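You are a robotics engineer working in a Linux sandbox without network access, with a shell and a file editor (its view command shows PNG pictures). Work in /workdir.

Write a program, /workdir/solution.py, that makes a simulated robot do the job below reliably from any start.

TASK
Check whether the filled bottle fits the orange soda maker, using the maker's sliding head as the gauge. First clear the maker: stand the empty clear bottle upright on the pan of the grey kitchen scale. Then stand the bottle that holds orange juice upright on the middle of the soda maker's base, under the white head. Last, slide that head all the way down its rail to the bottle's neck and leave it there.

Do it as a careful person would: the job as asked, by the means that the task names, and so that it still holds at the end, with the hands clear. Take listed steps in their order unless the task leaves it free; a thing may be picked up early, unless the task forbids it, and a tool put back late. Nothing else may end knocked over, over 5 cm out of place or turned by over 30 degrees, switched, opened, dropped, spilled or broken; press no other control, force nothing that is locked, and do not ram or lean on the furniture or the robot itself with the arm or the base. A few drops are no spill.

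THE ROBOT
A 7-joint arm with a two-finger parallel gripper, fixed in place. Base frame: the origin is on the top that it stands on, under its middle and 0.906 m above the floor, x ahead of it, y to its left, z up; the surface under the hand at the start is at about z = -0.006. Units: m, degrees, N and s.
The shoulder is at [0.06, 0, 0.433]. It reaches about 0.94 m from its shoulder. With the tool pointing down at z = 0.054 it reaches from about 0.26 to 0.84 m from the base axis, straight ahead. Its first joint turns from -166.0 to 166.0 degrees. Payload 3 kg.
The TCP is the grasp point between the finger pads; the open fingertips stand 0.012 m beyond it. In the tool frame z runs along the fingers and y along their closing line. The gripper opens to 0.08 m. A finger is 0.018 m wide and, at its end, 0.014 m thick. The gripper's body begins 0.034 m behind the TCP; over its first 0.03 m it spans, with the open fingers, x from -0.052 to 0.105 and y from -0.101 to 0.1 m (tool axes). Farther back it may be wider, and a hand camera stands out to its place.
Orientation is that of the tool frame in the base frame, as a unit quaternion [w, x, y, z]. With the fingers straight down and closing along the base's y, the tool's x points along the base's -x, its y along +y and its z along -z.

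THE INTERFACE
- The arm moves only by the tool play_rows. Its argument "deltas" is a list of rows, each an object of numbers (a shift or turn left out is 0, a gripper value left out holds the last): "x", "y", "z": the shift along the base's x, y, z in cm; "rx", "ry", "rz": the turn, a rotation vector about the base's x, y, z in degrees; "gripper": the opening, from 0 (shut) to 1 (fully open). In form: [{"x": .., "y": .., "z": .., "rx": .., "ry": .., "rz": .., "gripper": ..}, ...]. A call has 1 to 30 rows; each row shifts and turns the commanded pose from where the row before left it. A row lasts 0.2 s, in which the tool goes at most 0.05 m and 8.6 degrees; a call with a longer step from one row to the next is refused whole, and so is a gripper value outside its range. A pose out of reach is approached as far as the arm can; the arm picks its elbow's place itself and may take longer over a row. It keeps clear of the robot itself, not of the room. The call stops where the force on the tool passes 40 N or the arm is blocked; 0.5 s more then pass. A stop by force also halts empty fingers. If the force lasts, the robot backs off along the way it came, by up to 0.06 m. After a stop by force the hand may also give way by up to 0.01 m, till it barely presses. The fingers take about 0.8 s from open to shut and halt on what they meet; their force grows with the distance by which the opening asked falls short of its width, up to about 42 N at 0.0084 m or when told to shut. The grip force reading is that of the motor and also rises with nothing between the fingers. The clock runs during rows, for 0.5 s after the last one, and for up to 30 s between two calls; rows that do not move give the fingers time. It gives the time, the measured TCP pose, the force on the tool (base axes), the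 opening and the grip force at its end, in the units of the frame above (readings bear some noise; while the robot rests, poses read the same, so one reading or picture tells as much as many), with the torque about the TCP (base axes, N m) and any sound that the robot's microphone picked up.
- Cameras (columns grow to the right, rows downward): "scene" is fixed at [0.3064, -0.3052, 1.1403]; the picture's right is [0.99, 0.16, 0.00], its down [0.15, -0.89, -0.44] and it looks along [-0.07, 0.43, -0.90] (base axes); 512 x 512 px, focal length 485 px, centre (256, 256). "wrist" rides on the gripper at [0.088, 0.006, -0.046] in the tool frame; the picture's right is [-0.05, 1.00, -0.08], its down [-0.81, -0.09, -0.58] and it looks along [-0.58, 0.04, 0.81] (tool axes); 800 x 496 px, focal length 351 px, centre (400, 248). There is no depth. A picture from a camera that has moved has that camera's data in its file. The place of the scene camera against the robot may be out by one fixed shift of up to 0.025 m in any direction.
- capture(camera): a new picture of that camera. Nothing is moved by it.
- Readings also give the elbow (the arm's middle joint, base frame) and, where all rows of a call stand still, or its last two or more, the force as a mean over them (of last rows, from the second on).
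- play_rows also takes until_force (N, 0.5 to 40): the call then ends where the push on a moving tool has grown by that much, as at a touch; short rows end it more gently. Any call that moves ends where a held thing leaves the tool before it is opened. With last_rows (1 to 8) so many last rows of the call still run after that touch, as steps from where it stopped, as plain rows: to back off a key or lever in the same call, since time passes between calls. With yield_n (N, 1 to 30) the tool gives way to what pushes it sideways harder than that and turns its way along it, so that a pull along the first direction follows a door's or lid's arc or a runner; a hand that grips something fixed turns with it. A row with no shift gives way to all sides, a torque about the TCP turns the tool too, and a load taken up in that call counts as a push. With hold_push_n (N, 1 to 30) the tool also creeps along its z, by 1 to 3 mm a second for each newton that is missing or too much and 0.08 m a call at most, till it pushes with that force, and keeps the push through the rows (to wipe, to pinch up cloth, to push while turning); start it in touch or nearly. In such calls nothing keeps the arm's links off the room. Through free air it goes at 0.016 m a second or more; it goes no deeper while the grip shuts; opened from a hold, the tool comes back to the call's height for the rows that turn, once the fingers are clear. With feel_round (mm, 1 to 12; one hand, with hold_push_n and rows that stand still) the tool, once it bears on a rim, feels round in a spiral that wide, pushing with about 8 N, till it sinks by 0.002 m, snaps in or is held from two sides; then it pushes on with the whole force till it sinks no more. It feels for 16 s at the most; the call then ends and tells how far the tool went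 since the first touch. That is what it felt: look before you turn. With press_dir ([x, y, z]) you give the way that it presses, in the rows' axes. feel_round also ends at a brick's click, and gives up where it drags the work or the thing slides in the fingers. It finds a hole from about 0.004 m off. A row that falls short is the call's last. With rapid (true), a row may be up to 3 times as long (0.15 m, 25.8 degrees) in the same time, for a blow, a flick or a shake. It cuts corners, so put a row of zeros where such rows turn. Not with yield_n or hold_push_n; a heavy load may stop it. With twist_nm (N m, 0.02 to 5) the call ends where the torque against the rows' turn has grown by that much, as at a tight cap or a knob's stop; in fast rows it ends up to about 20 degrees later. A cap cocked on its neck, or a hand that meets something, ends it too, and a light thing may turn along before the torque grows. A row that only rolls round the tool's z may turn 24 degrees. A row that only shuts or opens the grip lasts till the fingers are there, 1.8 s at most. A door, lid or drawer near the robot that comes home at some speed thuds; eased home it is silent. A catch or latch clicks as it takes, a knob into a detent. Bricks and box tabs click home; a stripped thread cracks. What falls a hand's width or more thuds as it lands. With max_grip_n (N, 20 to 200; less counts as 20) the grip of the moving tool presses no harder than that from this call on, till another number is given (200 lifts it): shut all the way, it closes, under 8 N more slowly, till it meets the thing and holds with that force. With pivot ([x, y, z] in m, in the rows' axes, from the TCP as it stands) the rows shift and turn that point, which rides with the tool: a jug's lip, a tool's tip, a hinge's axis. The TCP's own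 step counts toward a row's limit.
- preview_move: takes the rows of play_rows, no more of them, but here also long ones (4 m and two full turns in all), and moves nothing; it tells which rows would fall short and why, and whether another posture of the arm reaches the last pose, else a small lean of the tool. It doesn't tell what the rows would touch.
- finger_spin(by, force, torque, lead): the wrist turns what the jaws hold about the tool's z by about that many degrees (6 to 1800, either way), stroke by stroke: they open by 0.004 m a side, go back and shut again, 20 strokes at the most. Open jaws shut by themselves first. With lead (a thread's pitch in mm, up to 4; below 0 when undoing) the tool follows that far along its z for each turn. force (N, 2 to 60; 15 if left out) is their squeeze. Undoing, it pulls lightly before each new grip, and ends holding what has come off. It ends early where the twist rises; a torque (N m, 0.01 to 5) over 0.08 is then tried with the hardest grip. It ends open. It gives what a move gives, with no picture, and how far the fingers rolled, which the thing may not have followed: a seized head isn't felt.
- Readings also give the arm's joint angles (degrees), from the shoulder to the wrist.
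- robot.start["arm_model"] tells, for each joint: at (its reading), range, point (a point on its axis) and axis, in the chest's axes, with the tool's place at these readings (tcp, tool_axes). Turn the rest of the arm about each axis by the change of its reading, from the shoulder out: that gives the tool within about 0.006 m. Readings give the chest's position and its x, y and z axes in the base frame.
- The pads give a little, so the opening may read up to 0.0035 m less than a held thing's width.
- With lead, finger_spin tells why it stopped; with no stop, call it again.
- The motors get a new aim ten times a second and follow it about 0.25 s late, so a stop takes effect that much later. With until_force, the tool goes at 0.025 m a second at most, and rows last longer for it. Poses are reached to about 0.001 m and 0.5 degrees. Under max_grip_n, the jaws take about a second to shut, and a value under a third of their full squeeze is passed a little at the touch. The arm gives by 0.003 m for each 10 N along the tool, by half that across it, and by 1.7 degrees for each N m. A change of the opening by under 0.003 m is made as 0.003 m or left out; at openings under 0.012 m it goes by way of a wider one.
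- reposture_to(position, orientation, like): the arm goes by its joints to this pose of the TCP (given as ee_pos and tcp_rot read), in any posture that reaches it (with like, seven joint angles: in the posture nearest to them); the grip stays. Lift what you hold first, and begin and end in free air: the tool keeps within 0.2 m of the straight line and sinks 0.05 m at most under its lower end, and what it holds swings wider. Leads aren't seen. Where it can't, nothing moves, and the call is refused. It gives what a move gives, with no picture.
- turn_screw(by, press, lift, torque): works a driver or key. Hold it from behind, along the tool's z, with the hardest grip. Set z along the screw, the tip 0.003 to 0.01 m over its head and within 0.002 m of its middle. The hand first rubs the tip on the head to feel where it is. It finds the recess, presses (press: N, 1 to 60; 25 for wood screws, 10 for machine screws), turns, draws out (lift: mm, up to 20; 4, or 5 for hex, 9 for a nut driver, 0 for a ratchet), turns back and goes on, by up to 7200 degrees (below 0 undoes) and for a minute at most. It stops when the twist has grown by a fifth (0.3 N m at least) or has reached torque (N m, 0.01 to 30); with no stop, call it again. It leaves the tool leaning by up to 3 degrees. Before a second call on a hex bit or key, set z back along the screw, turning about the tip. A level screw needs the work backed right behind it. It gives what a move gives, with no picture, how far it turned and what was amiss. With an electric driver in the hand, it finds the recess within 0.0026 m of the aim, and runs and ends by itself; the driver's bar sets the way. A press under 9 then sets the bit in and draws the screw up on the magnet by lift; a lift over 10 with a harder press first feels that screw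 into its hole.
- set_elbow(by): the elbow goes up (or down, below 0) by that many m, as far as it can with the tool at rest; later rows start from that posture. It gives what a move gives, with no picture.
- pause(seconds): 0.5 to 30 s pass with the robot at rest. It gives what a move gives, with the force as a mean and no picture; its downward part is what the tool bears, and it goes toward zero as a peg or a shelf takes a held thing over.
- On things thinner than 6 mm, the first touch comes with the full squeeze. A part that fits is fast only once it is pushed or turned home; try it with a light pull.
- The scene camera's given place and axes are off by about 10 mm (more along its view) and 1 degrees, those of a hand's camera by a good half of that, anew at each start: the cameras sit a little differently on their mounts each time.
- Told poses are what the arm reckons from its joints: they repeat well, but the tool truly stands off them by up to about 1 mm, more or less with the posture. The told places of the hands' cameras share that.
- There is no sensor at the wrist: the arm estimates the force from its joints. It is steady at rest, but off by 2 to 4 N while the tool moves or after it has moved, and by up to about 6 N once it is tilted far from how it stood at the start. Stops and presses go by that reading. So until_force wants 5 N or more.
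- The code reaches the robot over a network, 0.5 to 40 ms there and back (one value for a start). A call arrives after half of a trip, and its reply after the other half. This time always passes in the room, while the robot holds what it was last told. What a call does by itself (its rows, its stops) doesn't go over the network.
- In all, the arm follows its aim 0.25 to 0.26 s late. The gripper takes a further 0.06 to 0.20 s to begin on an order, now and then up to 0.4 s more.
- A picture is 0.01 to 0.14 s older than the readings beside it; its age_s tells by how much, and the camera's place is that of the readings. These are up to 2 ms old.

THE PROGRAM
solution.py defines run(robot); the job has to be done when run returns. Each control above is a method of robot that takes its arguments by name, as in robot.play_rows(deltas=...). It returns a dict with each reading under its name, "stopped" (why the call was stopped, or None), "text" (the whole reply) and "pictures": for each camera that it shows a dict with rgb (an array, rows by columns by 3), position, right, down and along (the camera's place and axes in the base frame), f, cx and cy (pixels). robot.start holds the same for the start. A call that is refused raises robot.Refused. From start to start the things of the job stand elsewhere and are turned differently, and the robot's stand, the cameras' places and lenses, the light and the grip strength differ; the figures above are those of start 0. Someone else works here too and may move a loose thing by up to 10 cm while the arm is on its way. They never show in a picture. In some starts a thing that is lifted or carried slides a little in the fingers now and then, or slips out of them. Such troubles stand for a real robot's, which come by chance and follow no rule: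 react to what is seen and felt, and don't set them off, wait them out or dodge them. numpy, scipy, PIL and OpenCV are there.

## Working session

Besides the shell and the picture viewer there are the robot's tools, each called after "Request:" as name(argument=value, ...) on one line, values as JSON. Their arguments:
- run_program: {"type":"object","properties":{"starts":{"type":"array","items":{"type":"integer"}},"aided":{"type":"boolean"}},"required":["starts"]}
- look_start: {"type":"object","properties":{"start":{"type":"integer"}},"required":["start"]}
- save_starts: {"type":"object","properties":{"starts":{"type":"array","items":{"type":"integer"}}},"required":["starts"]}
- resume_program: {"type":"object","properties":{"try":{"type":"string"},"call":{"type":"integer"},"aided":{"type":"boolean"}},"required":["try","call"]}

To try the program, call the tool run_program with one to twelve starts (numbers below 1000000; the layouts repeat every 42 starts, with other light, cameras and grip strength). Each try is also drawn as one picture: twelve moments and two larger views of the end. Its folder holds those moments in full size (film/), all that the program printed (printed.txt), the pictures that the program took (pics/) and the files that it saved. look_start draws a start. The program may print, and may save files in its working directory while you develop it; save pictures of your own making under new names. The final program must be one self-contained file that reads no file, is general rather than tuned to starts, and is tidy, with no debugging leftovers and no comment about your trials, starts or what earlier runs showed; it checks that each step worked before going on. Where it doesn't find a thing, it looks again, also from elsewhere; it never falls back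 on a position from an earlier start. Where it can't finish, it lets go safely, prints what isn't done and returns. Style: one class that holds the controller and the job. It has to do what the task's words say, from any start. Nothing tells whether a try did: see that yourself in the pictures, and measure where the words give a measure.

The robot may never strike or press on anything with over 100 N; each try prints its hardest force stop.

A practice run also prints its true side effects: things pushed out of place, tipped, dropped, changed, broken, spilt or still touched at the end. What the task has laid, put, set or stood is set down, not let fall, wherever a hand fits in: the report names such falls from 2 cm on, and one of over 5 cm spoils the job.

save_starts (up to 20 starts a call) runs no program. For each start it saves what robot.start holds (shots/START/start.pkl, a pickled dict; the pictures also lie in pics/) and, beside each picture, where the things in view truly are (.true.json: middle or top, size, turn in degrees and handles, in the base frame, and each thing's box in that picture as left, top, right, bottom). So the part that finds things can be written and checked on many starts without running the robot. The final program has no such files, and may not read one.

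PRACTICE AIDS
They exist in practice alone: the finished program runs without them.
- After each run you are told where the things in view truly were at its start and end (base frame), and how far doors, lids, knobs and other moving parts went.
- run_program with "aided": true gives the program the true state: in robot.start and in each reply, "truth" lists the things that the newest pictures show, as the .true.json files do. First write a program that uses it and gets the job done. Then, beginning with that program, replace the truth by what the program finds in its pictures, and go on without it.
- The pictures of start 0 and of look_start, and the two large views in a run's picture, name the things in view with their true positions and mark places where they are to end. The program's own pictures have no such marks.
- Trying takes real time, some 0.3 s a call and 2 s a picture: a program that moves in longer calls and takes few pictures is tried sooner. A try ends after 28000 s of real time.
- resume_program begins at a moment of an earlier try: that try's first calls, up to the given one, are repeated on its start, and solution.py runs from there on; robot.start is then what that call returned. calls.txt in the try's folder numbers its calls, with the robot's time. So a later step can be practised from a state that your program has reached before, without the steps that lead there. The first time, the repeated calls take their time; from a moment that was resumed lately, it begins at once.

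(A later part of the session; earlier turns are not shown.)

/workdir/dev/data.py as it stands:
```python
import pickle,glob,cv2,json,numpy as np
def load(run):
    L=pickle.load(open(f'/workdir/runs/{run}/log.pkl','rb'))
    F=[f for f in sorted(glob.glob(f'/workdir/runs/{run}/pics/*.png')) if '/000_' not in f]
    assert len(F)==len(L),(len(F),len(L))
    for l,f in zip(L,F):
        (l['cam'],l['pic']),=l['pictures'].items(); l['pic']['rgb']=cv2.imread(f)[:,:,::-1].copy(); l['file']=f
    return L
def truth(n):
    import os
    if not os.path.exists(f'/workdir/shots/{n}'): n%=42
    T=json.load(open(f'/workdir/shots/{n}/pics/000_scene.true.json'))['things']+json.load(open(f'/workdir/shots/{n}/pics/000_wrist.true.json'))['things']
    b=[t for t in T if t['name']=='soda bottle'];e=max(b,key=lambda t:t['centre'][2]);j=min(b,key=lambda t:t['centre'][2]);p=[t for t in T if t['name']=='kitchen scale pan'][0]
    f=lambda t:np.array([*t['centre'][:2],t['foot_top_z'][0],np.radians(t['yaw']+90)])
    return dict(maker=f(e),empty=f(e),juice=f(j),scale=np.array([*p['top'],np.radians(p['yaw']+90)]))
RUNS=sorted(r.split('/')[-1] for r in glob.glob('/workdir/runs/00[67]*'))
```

Request:
run_program(starts=[30,31,32,33,34,35,36,37,38,39,40,41], aided=false)

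```text
start 30: the program ran to its end; ended at 247 s after 149 calls; force stops 0; side effects: none; picture: runs/030_start30/film.png
truly, at the start (base frame, m): soda bottle middle [0.467, 0.411, 0.113], turned -87.0 degrees; kitchen scale pan top [0.31, -0.187, 0.012], turned -88.0 degrees; soda bottle middle [0.345, 0.287, 0.097], turned 87.0 degrees; soda maker base top [0.467, 0.411, 0.01], turned -87.0 degrees; soda maker head middle [0.488, 0.412, 0.312], slid to 0.0004 (shut 0.0, open 0.075); stand mixer head middle [0.432, 0.629, 0.28], turned to -0.0 degrees (shut 0.0, open 50.0); soda maker gas button middle [0.592, 0.418, 0.357], slid to -0.0 (shut 0.0, open 0.003); stand mixer speed dial middle [0.513, 0.563, 0.282], turned to 0.0 degrees (shut 0.0, open 120.0)
truly, at the end (base frame, m): soda bottle middle [0.311, -0.186, 0.115], turned 132.0 degrees; kitchen scale pan top [0.31, -0.187, 0.012], turned -88.0 degrees; soda bottle middle [0.464, 0.413, 0.113], turned 118.0 degrees; soda maker base top [0.467, 0.411, 0.01], turned -87.0 degrees; soda maker head middle [0.488, 0.412, 0.237], slid to 0.075 (shut 0.0, open 0.075); kitchen window sash middle [0.767, 0.013, 0.479], slid to -0.0 (shut 0.0, open 0.305); citrus press lever middle [0.544, 0.246, 0.307], turned to 59.9 degrees (shut -8.0, open 70.0); churn crank middle [0.608, 0.017, 0.199], turned to -0.0 degrees (shut 0.0, open 360.0)
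truly, parts that move: soda maker head slides from 0 (shut) to 75 (open) mm: 0.4 at the start, 0.4 to 75 on the way, 75 at the end; stand mixer head turns from 0 (shut) to 50 (open) degrees: -0 at the start, -0 to -0 on the way, -0 at the end; soda maker gas button slides from 0 (shut) to 3 (open) mm: -0 at the start, -0 to -0 on the way, -0 at the end; stand mixer speed dial turns from 0 (shut) to 120 (open) degrees: 0 at the start, 0 to 0 on the way, 0 at the end; citrus press lever turns from -8 (shut) to 70 (open) degrees: 59.9 at the start, 59.9 to 59.9 on the way, 59.9 at the end; kitchen window sash slides from 0 (shut) to 305 (open) mm: -0 at the start, -0 to -0 on the way, -0 at the end; churn crank turns from 0 (shut) to 360 (open) degrees: -0 at the start, -0 to -0 on the way, -0 at the end; pepper mill crank turns from 0 (shut) to 360 (open) degrees: -0 at the start, -0 to -0 on the way, -0 at the end
Done: the juice bottle fits the soda maker.

start 31: the program ran to its end; ended at 262 s after 162 calls; force stops 0; side effects: none; picture: runs/030_start31/film.png
truly, at the start (base frame, m): soda bottle middle [0.516, 0.291, 0.115], turned -81.0 degrees; kitchen scale pan top [0.255, -0.295, 0.014], turned -109.0 degrees; soda bottle middle [0.388, 0.248, 0.099], turned -69.0 degrees; soda maker base top [0.516, 0.291, 0.012], turned -81.0 degrees; soda maker head middle [0.537, 0.294, 0.312], slid to 0.0008 (shut 0.0, open 0.075); kitchen window sash middle [0.756, -0.112, 0.48], slid to -0.0 (shut 0.0, open 0.305); citrus press lever middle [0.563, 0.121, 0.308], turned to 59.9 degrees (shut -8.0, open 70.0); churn crank middle [0.583, -0.087, 0.2], turned to -0.0 degrees (shut 0.0, open 360.0); pepper mill crank middle [0.568,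 -0.294, 0.15], turned to -0.0 degrees (shut 0.0, open 360.0); butter churn middle [0.613, -0.057, 0.088], turned -135.0 degrees; cream jug middle [0.408, -0.045, 0.051], turned -108.0 degrees
truly, at the end (base frame, m): soda bottle middle [0.254, -0.296, 0.117], turned 153.0 degrees; soda bottle middle [0.515, 0.287, 0.115], turned -58.0 degrees; soda maker head middle [0.537, 0.294, 0.238], slid to 0.075 (shut 0.0, open 0.075); citrus press lever middle [0.563, 0.121, 0.308], turned to 59.9 degrees (shut -8.0, open 70.0); kitchen window sash middle [0.756, -0.112, 0.48], slid to -0.0 (shut 0.0, open 0.305); churn crank middle [0.583, -0.087, 0.2], turned to -0.0 degrees (shut 0.0, open 360.0); soda maker gas button middle [0.64, 0.31, 0.358], slid to -0.0 (shut 0.0, open 0.003)
truly, parts that move: soda maker head slides from 0 (shut) to 75 (open) mm: 0.8 at the start, 0.8 to 75 on the way, 75 at the end; kitchen window sash slides from 0 (shut) to 305 (open) mm: -0 at the start, -0 to -0 on the way, -0 at the end; citrus press lever turns from -8 (shut) to 70 (open) degrees: 59.9 at the start, 59.9 to 59.9 on the way, 59.9 at the end; churn crank turns from 0 (shut) to 360 (open) degrees: -0 at the start, -0 to -0 on the way, -0 at the end; pepper mill crank turns from 0 (shut) to 360 (open) degrees: -0 at the start, -0 to -0 on the way, -0 at the end; stand mixer speed dial turns from 0 (shut) to 120 (open) degrees: 0 at the start, 0 to 0 on the way, 0 at the end; stand mixer head turns from 0 (shut) to 50 (open) degrees: -0 at the start, -0 to -0 on the way, -0 at the end; soda maker gas button slides from 0 (shut) to 3 (open) mm: -0 at the start, -0 to -0 on the way, -0 at the end
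Done: the juice bottle fits the soda maker.

start 32: the program ran to its end; ended at 294 s after 177 calls; force stops 1, the hardest at 40 N; side effects: none; picture: runs/030_start32/film.png
truly, at the start (base frame, m): soda bottle middle [0.51, 0.355, 0.112], turned -94.0 degrees; kitchen scale pan top [0.27, -0.201, 0.011], turned -104.0 degrees; soda bottle middle [0.379, 0.308, 0.096], turned -95.0 degrees; soda maker base top [0.51, 0.355, 0.009], turned -94.0 degrees; soda maker head middle [0.532, 0.353, 0.31], slid to 0.0004 (shut 0.0, open 0.075); stand mixer head middle [0.537, 0.576, 0.278], turned to -0.0 degrees (shut 0.0, open 50.0)
truly, at the end (base frame, m): soda bottle middle [0.269, -0.2, 0.114], turned 118.0 degrees; kitchen scale pan top [0.27, -0.201, 0.011], turned -104.0 degrees; soda bottle middle [0.51, 0.354, 0.112], turned -91.0 degrees; soda maker head middle [0.532, 0.353, 0.235], slid to 0.075 (shut 0.0, open 0.075); citrus press lever middle [0.561, 0.145, 0.305], turned to 59.9 degrees (shut -8.0, open 70.0); kitchen window sash middle [0.756, -0.09, 0.477], slid to -0.0 (shut 0.0, open 0.305); churn crank middle [0.535, -0.074, 0.197], turned to -0.0 degrees (shut 0.0, open 360.0); soda maker gas button middle [0.635, 0.345, 0.356], slid to -0.0 (shut 0.0, open 0.003)
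truly, parts that move: soda maker head slides from 0 (shut) to 75 (open) mm: 0.4 at the start, 0.4 to 75 on the way, 75 at the end; stand mixer head turns from 0 (shut) to 50 (open) degrees: -0 at the start, -0 to -0 on the way, -0 at the end; soda maker gas button slides from 0 (shut) to 3 (open) mm: -0 at the start, -0 to -0 on the way, -0 at the end; citrus press lever turns from -8 (shut) to 70 (open) degrees: 59.9 at the start, 59.9 to 59.9 on the way, 59.9 at the end; churn crank turns from 0 (shut) to 360 (open) degrees: -0 at the start, -0 to -0 on the way, -0 at the end; kitchen window sash slides from 0 (shut) to 305 (open) mm: -0 at the start, -0 to -0 on the way, -0 at the end; pepper mill crank turns from 0 (shut) to 360 (open) degrees: -0 at the start, -0 to -0 on the way, -0 at the end; stand mixer speed dial turns from 0 (shut) to 120 (open) degrees: 0 at the start, 0 to 0 on the way, 0 at the end
Done: the juice bottle fits the soda maker.

start 33: the program ran to its end; ended at 212 s after 131 calls; force stops 0; side effects: none; picture: runs/030_start33/film.png
truly, at the start (base frame, m): soda bottle middle [0.516, 0.308, 0.114], turned -103.0 degrees; kitchen scale pan top [0.239, -0.252, 0.013], turned -90.0 degrees; soda bottle middle [0.366, 0.149, 0.098], turned -11.0 degrees; soda maker base top [0.516, 0.308, 0.011], turned -103.0 degrees; soda maker head middle [0.537, 0.303, 0.312], slid to 0.0004 (shut 0.0, open 0.075); soda maker gas button middle [0.638, 0.281, 0.357], slid to -0.0 (shut 0.0, open 0.003); citrus press lever middle [0.573, 0.115, 0.307], turned to 59.9 degrees (shut -8.0, open 70.0); stand mixer speed dial middle [0.6, 0.456, 0.283], turned to 0.0 degrees (shut 0.0, open 120.0); stand mixer head middle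 [0.533, 0.536, 0.28], turned to -0.0 degrees (shut 0.0, open 50.0); soda maker middle [0.57, 0.296, 0.175], turned -103.0 degrees
truly, at the end (base frame, m): soda bottle middle [0.237, -0.25, 0.116], turned 122.0 degrees; kitchen scale pan top [0.239, -0.252, 0.013], turned -90.0 degrees; soda bottle middle [0.513, 0.308, 0.114], turned 32.0 degrees; soda maker head middle [0.537, 0.303, 0.237], slid to 0.075 (shut 0.0, open 0.075); citrus press lever middle [0.573, 0.115, 0.307], turned to 59.9 degrees (shut -8.0, open 70.0); kitchen window sash middle [0.748, -0.132, 0.479], slid to -0.0 (shut 0.0, open 0.305); churn crank middle [0.548, -0.096, 0.199], turned to -0.0 degrees (shut 0.0, open 360.0); soda maker gas button middle [0.638, 0.281, 0.357], slid to -0.0 (shut 0.0, open 0.003)
truly, parts that move: soda maker head slides from 0 (shut) to 75 (open) mm: 0.4 at the start, 0.4 to 75 on the way, 75 at the end; soda maker gas button slides from 0 (shut) to 3 (open) mm: -0 at the start, -0 to -0 on the way, -0 at the end; citrus press lever turns from -8 (shut) to 70 (open) degrees: 59.9 at the start, 59.9 to 59.9 on the way, 59.9 at the end; stand mixer speed dial turns from 0 (shut) to 120 (open) degrees: 0 at the start, 0 to 0 on the way, 0 at the end; stand mixer head turns from 0 (shut) to 50 (open) degrees: -0 at the start, -0 to -0 on the way, -0 at the end; churn crank turns from 0 (shut) to 360 (open) degrees: -0 at the start, -0 to -0 on the way, -0 at the end; kitchen window sash slides from 0 (shut) to 305 (open) mm: -0 at the start, -0 to -0 on the way, -0 at the end; pepper mill crank turns from 0 (shut) to 360 (open) degrees: -0 at the start, -0 to -0 on the way, -0 at the end
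Done: the juice bottle fits the soda maker.

start 34: the program ran to its end; ended at 213 s after 131 calls; force stops 0; side effects: none; picture: runs/030_start34/film.png
truly, at the start (base frame, m): soda bottle middle [0.123, 0.532, 0.117], turned -38.0 degrees; kitchen scale pan top [0.437, -0.011, 0.016], turned -46.0 degrees; soda bottle middle [0.206, 0.33, 0.101], turned 30.0 degrees; soda maker base top [0.123, 0.532, 0.014], turned -38.0 degrees; soda maker head middle [0.136, 0.549, 0.315], slid to 0.0004 (shut 0.0, open 0.075); soda maker gas button middle [0.2, 0.63, 0.36], slid to -0.0 (shut 0.0, open 0.003); citrus press lever middle [0.326, 0.459, 0.31], turned to 59.9 degrees (shut -8.0, open 70.0); stand mixer speed dial middle [0.055, 0.696, 0.286], turned to 0.0 degrees (shut 0.0, open 120.0); stand mixer head middle [-0.049, 0.687, 0.283], turned to -0.0 degrees (shut 0.0, open 50.0); soda maker middle [0.157, 0.575, 0.178], turned -38.0 degrees; stand mixer beater middle [-0.101, 0.626, 0.129], turned to 0.0 degrees (shut 0.0, open 180.0); mixer bowl middle [-0.087, 0.614, 0.113], turned -40.0 degrees
truly, at the end (base frame, m): soda bottle middle [0.435, -0.01, 0.119], turned -163.0 degrees; kitchen scale pan top [0.437, -0.011, 0.016], turned -46.0 degrees; churn crank middle [0.46, 0.261, 0.202], turned to -0.0 degrees (shut 0.0, open 360.0)
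truly, parts that move: soda maker head slides from 0 (shut) to 75 (open) mm: 0.4 at the start, 0.4 to 75 on the way, 75 at the end; soda maker gas button slides from 0 (shut) to 3 (open) mm: -0 at the start, -0 to -0 on the way, -0 at the end; citrus press lever turns from -8 (shut) to 70 (open) degrees: 59.9 at the start, 59.9 to 59.9 on the way, 59.9 at the end; stand mixer speed dial turns from 0 (shut) to 120 (open) degrees: 0 at the start, 0 to 0 on the way, 0 at the end; stand mixer head turns from 0 (shut) to 50 (open) degrees: -0 at the start, -0 to -0 on the way, -0 at the end; stand mixer beater turns from 0 (shut) to 180 (open) degrees: 0 at the start, 0 to 0 on the way, 0 at the end; churn crank turns from 0 (shut) to 360 (open) degrees: -0 at the start, -0 to -0 on the way, -0 at the end; kitchen window sash slides from 0 (shut) to 305 (open) mm: -0 at the start, -0 to -0 on the way, -0 at the end
Done: the juice bottle fits the soda maker.

start 35: the program ran to its end; ended at 263 s after 157 calls; force stops 0; side effects: none; picture: runs/030_start35/film.png
truly, at the start (base frame, m): soda bottle middle [0.5, 0.46, 0.112], turned -96.0 degrees; kitchen scale pan top [0.264, -0.093, 0.011], turned -96.0 degrees; soda bottle middle [0.354, 0.425, 0.096], turned -134.0 degrees; soda maker head middle [0.521, 0.458, 0.31], slid to 0.0004 (shut 0.0, open 0.075)
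truly, at the end (base frame, m): soda bottle middle [0.265, -0.093, 0.114], turned 117.0 degrees; kitchen scale pan top [0.264, -0.093, 0.011], turned -96.0 degrees; soda bottle middle [0.499, 0.462, 0.112], turned -139.0 degrees; soda maker base top [0.5, 0.46, 0.009], turned -96.0 degrees; soda maker head middle [0.521, 0.458, 0.236], slid to 0.075 (shut 0.0, open 0.075); kitchen window sash middle [0.749, 0.031, 0.477], slid to -0.0 (shut 0.0, open 0.305); citrus press lever middle [0.546, 0.257, 0.305], turned to 59.9 degrees (shut -8.0, open 70.0); churn crank middle [0.58, 0.031, 0.198], turned to -0.0 degrees (shut 0.0, open 360.0); pepper mill crank middle [0.559, -0.149, 0.148], turned to -0.0 degrees (shut 0.0, open 360.0)
truly, parts that move: soda maker head slides from 0 (shut) to 75 (open) mm: 0.4 at the start, 0.4 to 75 on the way, 75 at the end; citrus press lever turns from -8 (shut) to 70 (open) degrees: 59.9 at the start, 59.9 to 59.9 on the way, 59.9 at the end; soda maker gas button slides from 0 (shut) to 3 (open) mm: -0 at the start, -0 to -0 on the way, -0 at the end; kitchen window sash slides from 0 (shut) to 305 (open) mm: -0 at the start, -0 to -0 on the way, -0 at the end; churn crank turns from 0 (shut) to 360 (open) degrees: -0 at the start, -0 to -0 on the way, -0 at the end; pepper mill crank turns from 0 (shut) to 360 (open) degrees: -0 at the start, -0 to -0 on the way, -0 at the end; stand mixer speed dial turns from 0 (shut) to 120 (open) degrees: 0 at the start, 0 to 0 on the way, 0 at the end; stand mixer head turns from 0 (shut) to 50 (open) degrees: -0 at the start, -0 to -0 on the way, -0 at the end
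Done: the juice bottle fits the soda maker.

start 36: the program ran to its end; ended at 259 s after 160 calls; force stops 0; side effects: none; picture: runs/030_start36/film.png
truly, at the start (base frame, m): soda bottle middle [0.507, 0.328, 0.113], turned -97.0 degrees; kitchen scale pan top [0.238, -0.237, 0.012], turned -87.0 degrees; soda bottle middle [0.359, 0.279, 0.097], turned 160.0 degrees; soda maker base top [0.507, 0.328, 0.01], turned -97.0 degrees; soda maker head middle [0.529, 0.325, 0.311], slid to 0.0008 (shut 0.0, open 0.075); citrus press lever middle [0.561, 0.143, 0.306], turned to 59.9 degrees (shut -8.0, open 70.0); soda maker gas button middle [0.631, 0.313, 0.357], slid to -0.0 (shut 0.0, open 0.003); stand mixer speed dial middle [0.57, 0.485, 0.282], turned to 0.0 degrees (shut 0.0, open 120.0)
truly, at the end (base frame, m): soda bottle middle [0.239, -0.236, 0.115], turned 130.0 degrees; soda bottle middle [0.507, 0.327, 0.113], turned 174.0 degrees; soda maker head middle [0.529, 0.325, 0.237], slid to 0.075 (shut 0.0, open 0.075); citrus press lever middle [0.561, 0.143, 0.306], turned to 59.9 degrees (shut -8.0, open 70.0); kitchen window sash middle [0.748, -0.094, 0.479], slid to -0.0 (shut 0.0, open 0.305); churn crank middle [0.534, -0.07, 0.199], turned to -0.0 degrees (shut 0.0, open 360.0); soda maker gas button middle [0.631, 0.313, 0.357], slid to -0.0 (shut 0.0, open 0.003)
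truly, parts that move: soda maker head slides from 0 (shut) to 75 (open) mm: 0.8 at the start, 0.8 to 75 on the way, 75 at the end; citrus press lever turns from -8 (shut) to 70 (open) degrees: 59.9 at the start, 59.9 to 59.9 on the way, 59.9 at the end; soda maker gas button slides from 0 (shut) to 3 (open) mm: -0 at the start, -0 to -0 on the way, -0 at the end; stand mixer speed dial turns from 0 (shut) to 120 (open) degrees: 0 at the start, 0 to 0 on the way, 0 at the end; stand mixer head turns from 0 (shut) to 50 (open) degrees: -0 at the start, -0 to -0 on the way, -0 at the end; churn crank turns from 0 (shut) to 360 (open) degrees: -0 at the start, -0 to -0 on the way, -0 at the end; kitchen window sash slides from 0 (shut) to 305 (open) mm: -0 at the start, -0 to -0 on the way, -0 at the end; pepper mill crank turns from 0 (shut) to 360 (open) degrees: -0 at the start, -0 to -0 on the way, -0 at the end
Done: the juice bottle fits the soda maker.

start 37: the program ran to its end; ended at 310 s after 189 calls; force stops 0; side effects: none; picture: runs/030_start37/film.png
truly, at the start (base frame, m): soda bottle middle [0.597, -0.054, 0.111], turned -136.0 degrees; kitchen scale pan top [0.008, -0.304, 0.01], turned -129.0 degrees; soda bottle middle [0.408, -0.026, 0.095], turned -54.0 degrees; soda maker base top [0.597, -0.054, 0.008], turned -136.0 degrees; soda maker head middle [0.611, -0.07, 0.309], slid to 0.0004 (shut 0.0, open 0.075); stand mixer head middle [0.748, 0.104, 0.278], turned to -0.0 degrees (shut 0.0, open 50.0)
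truly, at the end (base frame, m): soda bottle middle [0.01, -0.303, 0.113], turned 78.0 degrees; kitchen scale pan top [0.008, -0.304, 0.01], turned -129.0 degrees; soda bottle middle [0.595, -0.056, 0.111], turned -43.0 degrees; soda maker head middle [0.611, -0.07, 0.235], slid to 0.075 (shut 0.0, open 0.075); citrus press lever middle [0.503, -0.24, 0.304], turned to 59.9 degrees (shut -8.0, open 70.0); soda maker gas button middle [0.683, -0.145, 0.355], slid to -0.0 (shut 0.0, open 0.003); stand mixer speed dial middle [0.747, 0.0, 0.28], turned to 0.0 degrees (shut 0.0, open 120.0); stand mixer head middle [0.748, 0.104, 0.278], turned to -0.0 degrees (shut 0.0, open 50.0)
truly, parts that move: soda maker head slides from 0 (shut) to 75 (open) mm: 0.4 at the start, 0.4 to 75 on the way, 75 at the end; stand mixer head turns from 0 (shut) to 50 (open) degrees: -0 at the start, -0 to -0 on the way, -0 at the end; soda maker gas button slides from 0 (shut) to 3 (open) mm: -0 at the start, -0 to -0 on the way, -0 at the end; stand mixer speed dial turns from 0 (shut) to 120 (open) degrees: 0 at the start, 0 to 0 on the way, 0 at the end; citrus press lever turns from -8 (shut) to 70 (open) degrees: 59.9 at the start, 59.9 to 59.9 on the way, 59.9 at the end; kitchen window sash slides from 0 (shut) to 305 (open) mm: -0 at the start, -0 to -0 on the way, -0 at the end; kitchen window lock turns from 0 (shut) to 90 (open) degrees: 0 at the start, 0 to 0 on the way, 0 at the end; churn crank turns from 0 (shut) to 360 (open) degrees: -0 at the start, -0 to -0 on the way, -0 at the end
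Done: the juice bottle fits the soda maker.

start 38: the program ran to its end; ended at 253 s after 154 calls; force stops 0; side effects: none; picture: runs/030_start38/film.png
truly, at the start (base frame, m): soda bottle middle [0.472, 0.387, 0.115], turned -88.0 degrees; kitchen scale pan top [0.261, -0.173, 0.014], turned -85.0 degrees; soda bottle middle [0.347, 0.308, 0.099], turned 152.0 degrees; soda maker head middle [0.493, 0.388, 0.313], slid to 0.0004 (shut 0.0, open 0.075)
truly, at the end (base frame, m): soda bottle middle [0.263, -0.168, 0.117], turned 120.0 degrees; soda bottle middle [0.468, 0.386, 0.115], turned 172.0 degrees; soda maker head middle [0.493, 0.388, 0.238], slid to 0.075 (shut 0.0, open 0.075); kitchen window sash middle [0.742, -0.021, 0.48], slid to -0.0 (shut 0.0, open 0.305); citrus press lever middle [0.544, 0.208, 0.308], turned to 59.9 degrees (shut -8.0, open 70.0); churn crank middle [0.563, 0.01, 0.2], turned to -0.0 degrees (shut 0.0, open 360.0)
truly, parts that move: soda maker head slides from 0 (shut) to 75 (open) mm: 0.4 at the start, 0.4 to 75 on the way, 75 at the end; citrus press lever turns from -8 (shut) to 70 (open) degrees: 59.9 at the start, 59.9 to 59.9 on the way, 59.9 at the end; soda maker gas button slides from 0 (shut) to 3 (open) mm: -0 at the start, -0 to -0 on the way, -0 at the end; kitchen window sash slides from 0 (shut) to 305 (open) mm: -0 at the start, -0 to -0 on the way, -0 at the end; churn crank turns from 0 (shut) to 360 (open) degrees: -0 at the start, -0 to -0 on the way, -0 at the end; pepper mill crank turns from 0 (shut) to 360 (open) degrees: -0 at the start, -0 to -0 on the way, -0 at the end; stand mixer speed dial turns from 0 (shut) to 120 (open) degrees: 0 at the start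, 0 to 0 on the way, 0 at the end; stand mixer head turns from 0 (shut) to 50 (open) degrees: -0 at the start, -0 to -0 on the way, -0 at the end
Done: the juice bottle fits the soda maker.

start 39: the program ran to its end; ended at 261 s after 155 calls; force stops 0; side effects: none; picture: runs/030_start39/film.png
truly, at the start (base frame, m): soda bottle middle [0.148, 0.611, 0.113], turned -50.0 degrees; kitchen scale pan top [0.359, 0.004, 0.012], turned -64.0 degrees; soda bottle middle [0.196, 0.375, 0.097], turned -158.0 degrees; soda maker base top [0.148, 0.611, 0.01], turned -50.0 degrees; soda maker head middle [0.164, 0.625, 0.311], slid to 0.0004 (shut 0.0, open 0.075); stand mixer head middle [-0.01, 0.776, 0.28], turned to -0.0 degrees (shut 0.0, open 50.0); stand mixer speed dial middle [0.094, 0.769, 0.282], turned to 0.0 degrees (shut 0.0, open 120.0); soda maker gas button middle [0.244, 0.692, 0.357], slid to -0.0 (shut 0.0, open 0.003)
truly, at the end (base frame, m): soda bottle middle [0.359, 0.008, 0.115], turned 179.0 degrees; kitchen scale pan top [0.359, 0.004, 0.012], turned -64.0 degrees; soda bottle middle [0.148, 0.61, 0.113], turned -113.0 degrees; soda maker base top [0.148, 0.611, 0.01], turned -50.0 degrees; soda maker head middle [0.164, 0.625, 0.237], slid to 0.075 (shut 0.0, open 0.075)
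truly, parts that move: soda maker head slides from 0 (shut) to 75 (open) mm: 0.4 at the start, 0.4 to 75 on the way, 75 at the end; stand mixer head turns from 0 (shut) to 50 (open) degrees: -0 at the start, -0 to -0 on the way, -0 at the end; stand mixer speed dial turns from 0 (shut) to 120 (open) degrees: 0 at the start, 0 to 0 on the way, 0 at the end; soda maker gas button slides from 0 (shut) to 3 (open) mm: -0 at the start, -0 to -0 on the way, -0 at the end; citrus press lever turns from -8 (shut) to 70 (open) degrees: 59.9 at the start, 59.9 to 59.9 on the way, 59.9 at the end; churn crank turns from 0 (shut) to 360 (open) degrees: -0 at the start, -0 to -0 on the way, -0 at the end; kitchen window sash slides from 0 (shut) to 305 (open) mm: -0 at the start, -0 to -0 on the way, -0 at the end; pepper mill crank turns from 0 (shut) to 360 (open) degrees: -0 at the start, -0 to -0 on the way, -0 at the end
Done: the juice bottle fits the soda maker.

start 40: the program ran to its end; ended at 262 s after 162 calls; force stops 0; side effects: none; picture: runs/030_start40/film.png
truly, at the start (base frame, m): soda bottle middle [0.502, 0.342, 0.112], turned -90.0 degrees; kitchen scale pan top [0.246, -0.217, 0.011], turned -106.0 degrees; soda bottle middle [0.351, 0.351, 0.096], turned -115.0 degrees; soda maker base top [0.502, 0.342, 0.009], turned -90.0 degrees; soda maker head middle [0.523, 0.342, 0.31], slid to 0.0004 (shut 0.0, open 0.075); soda maker gas button middle [0.627, 0.343, 0.355], slid to -0.0 (shut 0.0, open 0.003); citrus press lever middle [0.536, 0.141, 0.305], turned to 59.9 degrees (shut -8.0, open 70.0); stand mixer speed dial middle [0.574, 0.489, 0.281], turned to 0.0 degrees (shut 0.0, open 120.0); stand mixer head middle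 [0.505, 0.566, 0.278], turned to -0.0 degrees (shut 0.0, open 50.0)
truly, at the end (base frame, m): soda bottle middle [0.253, -0.207, 0.114], turned 118.0 degrees; kitchen scale pan top [0.246, -0.217, 0.011], turned -106.0 degrees; soda bottle middle [0.501, 0.343, 0.112], turned -120.0 degrees; soda maker head middle [0.523, 0.342, 0.235], slid to 0.075 (shut 0.0, open 0.075); citrus press lever middle [0.536, 0.141, 0.305], turned to 59.9 degrees (shut -8.0, open 70.0); kitchen window sash middle [0.736, -0.096, 0.477], slid to -0.0 (shut 0.0, open 0.305); churn crank middle [0.604, -0.067, 0.197], turned to -0.0 degrees (shut 0.0, open 360.0); soda maker gas button middle [0.627, 0.343, 0.355], slid to -0.0 (shut 0.0, open 0.003)
truly, parts that move: soda maker head slides from 0 (shut) to 75 (open) mm: 0.4 at the start, 0.4 to 75 on the way, 75 at the end; soda maker gas button slides from 0 (shut) to 3 (open) mm: -0 at the start, -0 to -0 on the way, -0 at the end; citrus press lever turns from -8 (shut) to 70 (open) degrees: 59.9 at the start, 59.9 to 59.9 on the way, 59.9 at the end; stand mixer speed dial turns from 0 (shut) to 120 (open) degrees: 0 at the start, 0 to 0 on the way, 0 at the end; stand mixer head turns from 0 (shut) to 50 (open) degrees: -0 at the start, -0 to -0 on the way, -0 at the end; kitchen window sash slides from 0 (shut) to 305 (open) mm: -0 at the start, -0 to -0 on the way, -0 at the end; churn crank turns from 0 (shut) to 360 (open) degrees: -0 at the start, -0 to -0 on the way, -0 at the end; pepper mill crank turns from 0 (shut) to 360 (open) degrees: -0 at the start, -0 to -0 on the way, -0 at the end
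Done: the juice bottle fits the soda maker.

start 41: the program ran to its end; ended at 222 s after 139 calls; force stops 0; side effects: none; picture: runs/030_start41/film.png
truly, at the start (base frame, m): soda bottle middle [0.498, 0.325, 0.118], turned -88.0 degrees; kitchen scale pan top [0.273, -0.268, 0.017], turned -87.0 degrees; soda bottle middle [0.365, 0.174, 0.102], turned 67.0 degrees; soda maker base top [0.498, 0.325, 0.015], turned -88.0 degrees; soda maker head middle [0.52, 0.326, 0.316], slid to 0.0004 (shut 0.0, open 0.075); soda maker gas button middle [0.623, 0.331, 0.361], slid to -0.0 (shut 0.0, open 0.003); citrus press lever middle [0.561, 0.132, 0.311], turned to 59.9 degrees (shut -8.0, open 70.0); stand mixer speed dial middle [0.574, 0.471, 0.287], turned to 0.0 degrees (shut 0.0, open 120.0); stand mixer head middle [0.5, 0.544, 0.284], turned to -0.0 degrees (shut 0.0, open 50.0)
truly, at the end (base frame, m): soda bottle middle [0.285, -0.241, 0.12], turned 142.0 degrees; kitchen scale pan top [0.273, -0.268, 0.017], turned -87.0 degrees; soda bottle middle [0.495, 0.326, 0.118], turned 110.0 degrees; soda maker head middle [0.52, 0.326, 0.241], slid to 0.075 (shut 0.0, open 0.075); citrus press lever middle [0.561, 0.132, 0.311], turned to 59.9 degrees (shut -8.0, open 70.0); kitchen window sash middle [0.772, -0.102, 0.483], slid to -0.0 (shut 0.0, open 0.305); churn crank middle [0.584, -0.081, 0.203], turned to -0.0 degrees (shut 0.0, open 360.0); soda maker gas button middle [0.623, 0.331, 0.361], slid to -0.0 (shut 0.0, open 0.003)
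truly, parts that move: soda maker head slides from 0 (shut) to 75 (open) mm: 0.4 at the start, 0.4 to 75 on the way, 75 at the end; soda maker gas button slides from 0 (shut) to 3 (open) mm: -0 at the start, -0 to -0 on the way, -0 at the end; citrus press lever turns from -8 (shut) to 70 (open) degrees: 59.9 at the start, 59.9 to 59.9 on the way, 59.9 at the end; stand mixer speed dial turns from 0 (shut) to 120 (open) degrees: 0 at the start, 0 to 0 on the way, 0 at the end; stand mixer head turns from 0 (shut) to 50 (open) degrees: -0 at the start, -0 to -0 on the way, -0 at the end; churn crank turns from 0 (shut) to 360 (open) degrees: -0 at the start, -0 to -0 on the way, -0 at the end; kitchen window sash slides from 0 (shut) to 305 (open) mm: -0 at the start, -0 to -0 on the way, -0 at the end; pepper mill crank turns from 0 (shut) to 360 (open) degrees: -0 at the start, -0 to -0 on the way, -0 at the end
Done: the juice bottle fits the soda maker.
```

```bash
cd /workdir; cat runs/030_start41/calls.txt | sed -n 36,85p | tr '\n' ';'; echo; ls runs/030_start41/pics | grep png | tr '\n' ' '; echo; cat runs/030_start32/calls.txt | sed -n 36,180p | tr '\n' ';'; echo; cat dev/mont.py; cat build.sh; ls src dev
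```

```text
36 50.5 s capture;37 53.3 s reposture_to;38 56.5 s reposture_to;39 60.8 s play_rows;40 62.3 s play_rows;41 63.4 s pause;42 63.4 s capture;43 64.6 s play_rows;44 69.9 s play_rows;45 71.0 s pause;46 71.0 s capture;47 71.9 s reposture_to;48 72.9 s reposture_to;49 73.9 s reposture_to;50 75.9 s reposture_to;51 77.1 s reposture_to;52 78.3 s reposture_to;53 79.8 s reposture_to;54 81.6 s reposture_to;55 83.2 s reposture_to;56 84.5 s reposture_to;57 86.2 s reposture_to;58 87.0 s reposture_to;59 88.0 s reposture_to;60 89.1 s reposture_to;61 91.3 s play_rows;62 92.3 s play_rows;63 93.7 s play_rows;64 95.2 s play_rows;65 99.5 s play_rows;66 102.3 s reposture_to;67 105.1 s reposture_to;68 106.2 s pause;69 106.2 s capture;70 109.7 s reposture_to;71 110.8 s pause;72 110.8 s capture;73 113.8 s reposture_to;74 116.6 s reposture_to;75 117.7 s pause;76 117.7 s capture;77 119.6 s reposture_to;78 120.7 s pause;79 120.7 s capture;80 124.1 s reposture_to;81 127.0 s reposture_to;82 128.1 s pause;83 128.1 s capture;84 131.2 s reposture_to;85 132.3 s pause;
000_scene.png 000_wrist.png 003_wrist.png 007_wrist.png 010_wrist.png 014_wrist.png 017_wrist.png 023_wrist.png 027_wrist.png 030_wrist.png 034_wrist.png 038_wrist.png 043_wrist.png 051_wrist.png 056_wrist.png 086_wrist.png 090_wrist.png 095_wrist.png 098_wrist.png 103_wrist.png 107_wrist.png 114_wrist.png 119_wrist.png 127_wrist.png 138_wrist.png 142_wrist.png 146_wrist.png 149_wrist.png 160_wrist.png 165_wrist.png 
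36 52.2 s reposture_to;37 55.0 s reposture_to;38 59.1 s play_rows;39 61.2 s play_rows;40 62.3 s pause;41 62.3 s capture;42 63.5 s play_rows;43 64.5 s play_rows;44 65.6 s pause;45 65.6 s capture;46 67.6 s play_rows;47 71.7 s play_rows;48 74.5 s reposture_to;49 77.4 s reposture_to;50 78.5 s pause;51 78.5 s capture;52 81.9 s reposture_to;53 83.0 s pause;54 83.1 s capture;55 86.3 s reposture_to;56 87.4 s pause;57 87.5 s capture;58 90.6 s reposture_to;59 93.4 s reposture_to;60 97.6 s play_rows;61 99.5 s play_rows;62 100.6 s pause;63 100.7 s capture;64 101.8 s play_rows;65 102.8 s play_rows;66 103.9 s pause;67 103.9 s capture;68 104.9 s reposture_to;69 105.8 s reposture_to;70 106.7 s reposture_to;71 109.8 s play_rows;72 111.6 s play_rows;73 112.9 s play_rows;74 117.2 s play_rows;75 120.1 s reposture_to;76 122.9 s reposture_to;77 124.0 s pause;78 124.0 s capture;79 126.9 s reposture_to;80 128.0 s pause;81 128.1 s capture;82 130.3 s reposture_to;83 132.6 s reposture_to;84 133.7 s pause;85 133.8 s capture;86 136.8 s reposture_to;87 139.7 s reposture_to;88 144.0 s play_rows;89 145.8 s play_rows;90 146.9 s pause;91 146.9 s capture;92 148.1 s play_rows;93 153.8 s play_rows;94 154.9 s pause;95 154.9 s capture;96 155.8 s reposture_to;97 156.8 s reposture_to;98 157.9 s reposture_to;99 160.3 s reposture_to;100 161.9 s reposture_to;101 163.6 s reposture_to;102 165.1 s reposture_to;103 166.3 s reposture_to;104 167.8 s reposture_to;105 168.5 s reposture_to;106 169.6 s reposture_to;107 170.6 s reposture_to;108 173.4 s play_rows;109 174.7 s play_rows;110 176.2 s play_rows;111 180.6 s play_rows;112 183.4 s reposture_to;113 186.3 s reposture_to;114 187.4 s pause;115 187.4 s capture;116 191.0 s reposture_to;117 192.1 s pause;118 192.1 s capture;119 195.5 s reposture_to;120 198.5 s reposture_to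;121 199.7 s pause;122 199.7 s capture;123 202.6 s reposture_to;124 203.7 s pause;125 203.7 s capture;126 206.8 s reposture_to;127 209.7 s reposture_to;128 214.0 s play_rows;129 215.5 s play_rows;130 216.6 s pause;131 216.7 s capture;132 217.8 s play_rows;133 218.8 s play_rows;134 219.9 s pause;135 219.9 s capture;136 220.9 s reposture_to;137 221.9 s reposture_to;138 223.0 s reposture_to;139 224.0 s reposture_to;140 225.1 s pause;141 225.1 s capture;142 230.9 s play_rows;143 232.9 s play_rows;144 234.2 s play_rows;145 235.7 s play_rows;146 240.1 s play_rows;147 242.9 s reposture_to;148 245.8 s reposture_to;149 246.9 s pause;150 246.9 s capture;151 249.1 s reposture_to;152 251.2 s reposture_to;153 252.3 s pause;154 252.3 s capture;155 254.9 s reposture_to;156 256.1 s pause;157 256.1 s capture;158 258.0 s reposture_to;159 259.1 s pause;160 259.1 s capture;161 261.6 s reposture_to;162 263.5 s play_rows;163 268.4 s play_rows;164 272.4 s play_rows;165 277.5 s play_rows;166 279.2 s play_rows;167 280.8 s reposture_to;168 281.9 s pause;169 281.9 s capture;170 283.7 s reposture_to;171 286.1 s reposture_to;172 288.6 s reposture_to;173 289.7 s pause;174 289.7 s capture;175 292.2 s reposture_to;176 294.4 s reposture_to;
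import sys,cv2,numpy as np
from data import *
def mont(items,out,cols=2,scale=1):
    I=[cv2.resize(cv2.imread(load(r)[k]['file']),None,fx=scale,fy=scale,interpolation=cv2.INTER_AREA) for r,k in items]
    while len(I)%cols:I.append(0*I[0])
    cv2.imwrite(out,np.vstack([np.hstack(I[i:i+cols]) for i in range(0,len(I),cols)]))
if __name__=='__main__':
    mont([(a.split(':')[0],int(k)) for a in sys.argv[2:] for k in a.split(':')[1].split(',')],'/workdir/dev/m.png',2,float(sys.argv[1]))
cd /workdir; cat src/head.py src/motion.py src/vision.py src/job.py > dev/sol.py; cat dev/sol.py src/spy.py src/devrun.py > solution.py
dev:
V0.pkl
c1.py
c2.py
c3.py
common.py
data.py
devsolution.py
ed.py
ev.py
fake.py
fam.py
final_028.py
h1.py
h2.py
h3.py
h4.py
h5.py
h6.py
h7.py
lib.py
m.png
mem.py
mont.py
o1.txt
o2.txt
r28.py
s.sh
s2.py
s3.py
s4.py
scene0.png
scene1.png
scene2.png
scene3.png
scene4.png
sim.py
simall.sh
slides.py
sol.py
summ.py
summ.txt
t1.py
t2.py
t3.py
t4.py
tl.py
tr.sh
v1.py
v10.py
v2.py
v3.py
v4.py
v5.py
v6.py
v7.py
v8.py
v9.py
wrist0.png
wrist1.png
wrist2.png
wrist3.png
wrist4.png
z1.py
z2.py
z3.py
z4.py
z5.py
z6.py

src:
aided.py
devrun.py
exp1.py
exp2.py
exp3.py
fakemove.py
head.py
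heldpics.py
job.py
motion.py
old
run.py
spy.py
vision.py
```

View /workdir/runs/030_start41/film.png

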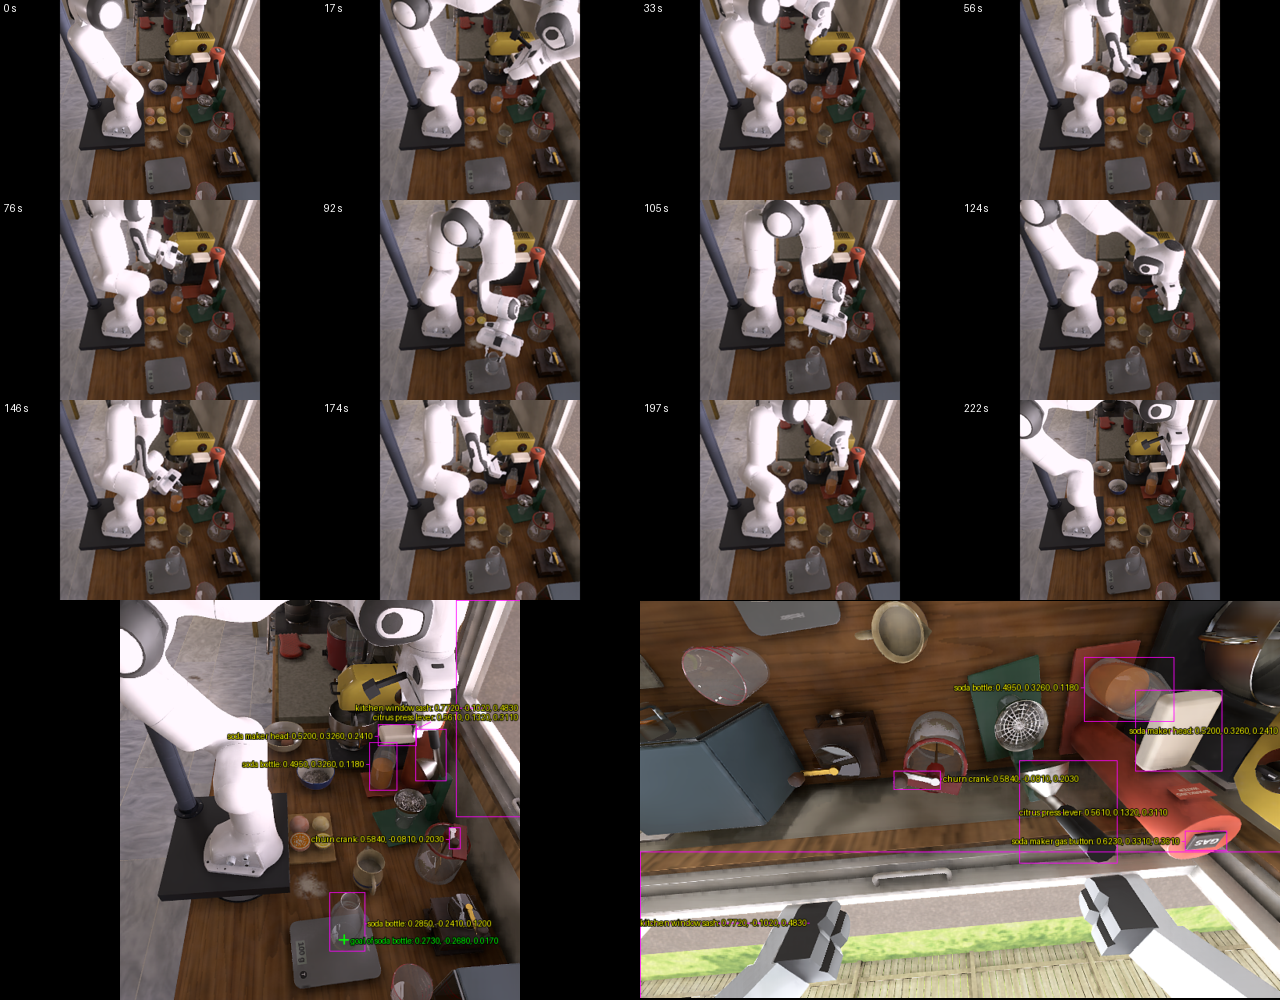

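```bash
cd /workdir; cat > src/probe.py <<'EOF'
import numpy as np
from scipy.spatial.transform import Rotation
def run(robot):
    s=robot.start
    print(s['text'][:900])
    r=robot.pause(seconds=0.6)
    w,x,y,z=r['tcp_rot'];R=Rotation.from_quat([x,y,z,w]).as_matrix();p=np.array(r['ee_pos'])
    for cam in('wrist','scene'):
        c=robot.capture(camera=cam)
        for t in c.get('truth',[]):
            if 'bottle' in str(t.get('name',t)):
                m=np.array(t.get('middle'))
                d=(m-p)@R
                if np.linalg.norm(d)<0.13:print(cam,t,'tool',d.round(4),'angle',np.degrees(np.arctan2(d[2],d[0])).round(1))
EOF
cp src/probe.py solution.py
```

```text
(no output)
```

Request:
resume_program(try="030_start41", call=60, aided=true)

```text
start 41: the program crashed; ended at 90 s after 2 calls; force stops 0; side effects: soda bottle is still touched; picture: runs/031_start41/film.png
truly, at the start (base frame, m): soda bottle middle [0.498, 0.325, 0.118], turned -88.0 degrees; kitchen scale pan top [0.273, -0.268, 0.017], turned -87.0 degrees; soda bottle middle [0.365, 0.174, 0.102], turned 67.0 degrees; soda maker base top [0.498, 0.325, 0.015], turned -88.0 degrees; soda maker head middle [0.52, 0.326, 0.316], slid to 0.0004 (shut 0.0, open 0.075); soda maker gas button middle [0.623, 0.331, 0.361], slid to -0.0 (shut 0.0, open 0.003); citrus press lever middle [0.561, 0.132, 0.311], turned to 59.9 degrees (shut -8.0, open 70.0); stand mixer speed dial middle [0.574, 0.471, 0.287], turned to 0.0 degrees (shut 0.0, open 120.0); stand mixer head middle [0.5, 0.544, 0.284], turned to -0.0 degrees (shut 0.0, open 50.0)
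truly, at the end (base frame, m): soda bottle middle [0.278, -0.256, 0.137], turned 141.0 degrees; kitchen scale pan top [0.273, -0.268, 0.017], turned -87.0 degrees; soda bottle middle [0.365, 0.174, 0.102], turned 67.0 degrees; soda maker base top [0.498, 0.325, 0.015], turned -88.0 degrees; soda maker head middle [0.52, 0.326, 0.316], slid to 0.0005 (shut 0.0, open 0.075); kitchen scale middle [0.255, -0.269, 0.008], turned -87.0 degrees; kitchen scale tare button middle [0.172, -0.329, 0.018], slid to -0.0 (shut 0.0, open 0.002); jar lid middle [0.256, -0.501, 0.11], turned -90.0 degrees; measuring cup middle [0.416, -0.391, 0.049], turned -90.0 degrees; canning jar middle [0.256, -0.501, 0.057], turned -90.0 degrees; jar sealer door middle [0.479, -0.481, 0.108], turned to 0.0 degrees (shut 0.0, open 110.0); pepper mill crank middle [0.586, -0.287, 0.153], turned to -0.0 degrees (shut 0.0, open 360.0); jar lid middle [0.255, -0.601, 0.11], turned -90.0 degrees; pepper mill middle [0.587, -0.242, 0.066], turned -90.0 degrees; churn crank middle [0.584, -0.081, 0.203], turned to -0.0 degrees (shut 0.0, open 360.0); pepper mill drawer middle [0.577, -0.242, 0.029], slid to 0.0 (shut 0.0, open 0.08)
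truly, parts that move: soda maker head slides from 0 (shut) to 75 (open) mm: 0.4 at the start, 0.4 to 0.5 on the way, 0.5 at the end; soda maker gas button slides from 0 (shut) to 3 (open) mm: -0 at the start, -0 to -0 on the way, -0 at the end; citrus press lever turns from -8 (shut) to 70 (open) degrees: 59.9 at the start, 59.9 to 59.9 on the way, 59.9 at the end; stand mixer speed dial turns from 0 (shut) to 120 (open) degrees: 0 at the start, 0 to 0 on the way, 0 at the end; stand mixer head turns from 0 (shut) to 50 (open) degrees: -0 at the start, -0 to -0 on the way, -0 at the end; churn crank turns from 0 (shut) to 360 (open) degrees: -0 at the start, -0 to -0 on the way, -0 at the end; kitchen window sash slides from 0 (shut) to 305 (open) mm: -0 at the start, -0 to -0 on the way, -0 at the end; pepper mill crank turns from 0 (shut) to 360 (open) degrees: -0 at the start, -0 to -0 on the way, -0 at the end
time_s: 89.1
ee_pos: [0.2725, -0.2691, 0.2315]
tcp_rot: [0.297, 0.7, 0.424, -0.492]
force: [1.5, 0.4, -1.1]
wrist_torque: [-0.07, 0.14, 0.14]
grip_width: 0.0426
gripper_force: 39.4
joint angles: [-20.8, 7.3, -1.7, 159.1, -80.1, 71.7, -194.5]
elbow: [0.1732, -0.0461, 0.736]
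chest position: [-0.0, 0.0001, 0.433]
chest axes: [[1.0, 0.0, 0.0], [0.0, 1.0, 0.0], [0.0, 0.0, 1.0]]
Traceback (most recent call last):
  File "solution.py", line 13, in run
    d=(m-p)@R
       ~^~
TypeError: unsupported operand type(s) for -: 'NoneType' and 'float'
```

```bash
cd /workdir; cat src/spy.py; cat src/devrun.py; f=$(ls shots/*/pics/*wrist.true.json | head -1); head -c 900 $f
```

```text
class Spy:
    """Development only: logs calls."""
    def __init__(s, robot):
        s.r = robot; s.start = robot.start; s.Refused = robot.Refused; s.log = []; s.last = robot.start; s.truth = {}; s.tag = ''; s.newest = []
        s.note(robot.start)
    def note(s, r):
        if r.get('truth'): s.newest = r['truth']
        for t in r.get('truth') or []:
            n = t['name']; p = np.array(t.get('centre', t.get('top')))
            if n == 'soda bottle':
                if not any(np.allclose(p, o, atol=0.0015) for o in s.truth.setdefault('bottles', [])):
                    s.truth['bottles'].append(p); print('      TRUTH bottle', p, 'tilt', t.get('tilt'))
            else:
                if n in s.truth and not any(w in n for w in ('half', 'egg', 'jar')) and np.linalg.norm(p - s.truth[n].get('centre', s.truth[n].get('top'))) > 0.003: print('      TRUTH moved', n, p)
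                s.truth[n] = t
    def __getattr__(s, name):
        def call(**k):
            try: r = getattr(s.r, name)(**k)
            except s.Refused as e:
                print('   REFUSED', name, e, np.round(k.get('position', 0), 3), np.round(k.get('like', 0))); raise
            if 'ee_pos' in r:
                s.last = r
                known = ('time_s', 'ee_pos', 'tcp_rot', 'force', 'wrist_torque', 'grip_width', 'gripper_force', 'joint angles', 'elbow', 'chest', 'joints allow', 'mean force', 'stops so far')
                print('  ', name[:6], len(k.get('deltas', ())), r['time_s'], r['ee_pos'], 'F', r['force'], 'g', r['grip_width'], r['gripper_force'], np.round(r['joint angles']).astype(int).tolist(), '|'.join(l for l in r['text'].split('\n') if not l.startswith(known)))
            if name == 'capture':
                pics = {c: {a: b for a, b in p.items() if a != 'rgb'} for c, p in r['pictures'].items()}
                s.log.append(dict(tag=s.tag, now={a: b for a, b in s.last.items() if a not in ('pictures', 'truth')}, pictures=pics, truth=r.get('truth')))
                print('   capture', len(s.log) - 1, k['camera'], s.tag)
            s.note(r)
            return r
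        return call
    def save(s):
        import pickle; pickle.dump(s.log, open('log.pkl', 'wb'))


class Dev(SodaJob):
    def look(self):
        import sys
        f = sys._getframe(1); names = []
        while f and f.f_code.co_name != 'work': names.append(f.f_code.co_name); f = f.f_back
        self.robot.tag = '/'.join(n for n in names[::-1] if n not in ('look_from', 'transfer', '<listcomp>', 'attempt'))
        return super().look()
    def search(self, name, views, guess, spread):
        p = super().search(name, views, guess, spread); e = ''
        key = {'maker': 'soda maker base', 'scale': 'kitchen scale pan', 'head': 'x'}.get(name, 'soda bottle')
        T = [np.array(t['top']) if 'top' in t else np.r_[t['centre'][:2], t['foot_top_z'][0]] for t in getattr(self.robot, 'newest', []) if t['name'] == key]
        if T: e = 'err %s' % (1000 * min((p[:3] - t for t in T), key=np.linalg.norm)).round(1)
        print('   SEARCH', name, len(views), spread[0], p, self.likeness(name, p[None], views)[:, 0].round(2), e)
        return p
    def shoulders(self):
        r = super().shoulders()
        if self.held:
            T = [self.position[2] - t['centre'][2] + .103 - .195 for t in self.robot.newest if t['name'] == 'soda bottle' and np.linalg.norm((t['centre'] - self.position)[:2]) < .04]
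            print('   SLIDE', self.held, 1e3 * SLIDES[[np.correlate(a, b, 'same').argmax() for a, b in zip(r, self.as_gripped)]], 'true abs', np.round(T, 4) * 1e3, 'clutter', self.clutter(self.position[None]))
        return r
    def grip_stances(self, foot, bottles):
        s = super().grip_stances(foot, bottles); q = self.postures(s)[0]
        print('   STANCES rel', self.seen_from('maker', foot).round(3), 'psi', np.degrees(s[0, 3] - self.places['maker'][3]).round(), 'swing', np.degrees(s[0, 5]).round(), 'strain', self.strain(q, self.obstacles(bottles), False).round(1))
        return s


def run(robot):
    import io, contextlib, traceback
    np.set_printoptions(precision=4, suppress=True, linewidth=200)
    out = io.StringIO()
    with contextlib.redirect_stdout(out):
        spy = Spy(robot)
        try:
            Dev(spy).work()
        except Exception:
            print(traceback.format_exc())
        spy.save()
    open('trace.txt', 'w').write(out.getvalue())
    L = out.getvalue().strip().split('\n'); print('\n'.join(l for l in L[:-1] if l.startswith(('Trouble', 'Not done'))), L[-1])
{"time_s": 0.0, "things": [{"name": "soda bottle", "centre": [0.485, 0.374, 0.113], "size": [0.08, 0.077, 0.206], "yaw": -98.0, "tilt": 0, "foot_top_z": [0.01, 0.216], "box": [357, 250, 404, 356]}, {"name": "kitchen scale pan", "top": [0.248, -0.188, 0.012], "size": [0.146, 0.14], "yaw": -91.0}, {"name": "soda bottle", "centre": [0.298, 0.346, 0.097], "size": [0.08, 0.077, 0.206], "yaw": -87.0, "tilt": 0, "foot_top_z": [-0.006, 0.2], "box": [323, 155, 379, 257]}, {"name": "soda maker base", "top": [0.485, 0.374, 0.01], "size": [0.028, 0.028], "yaw": -98.0}, {"name": "soda maker head", "centre": [0.506, 0.371, 0.311], "handles": [[0.47, 0.376, 0.312]], "moves": "slides", "axis":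 [0.0, 0.0, -1.0], "now": 0.0004, "shut_open": [0.0, 0.075], "box": [359, 375, 416, 446]}]}
```

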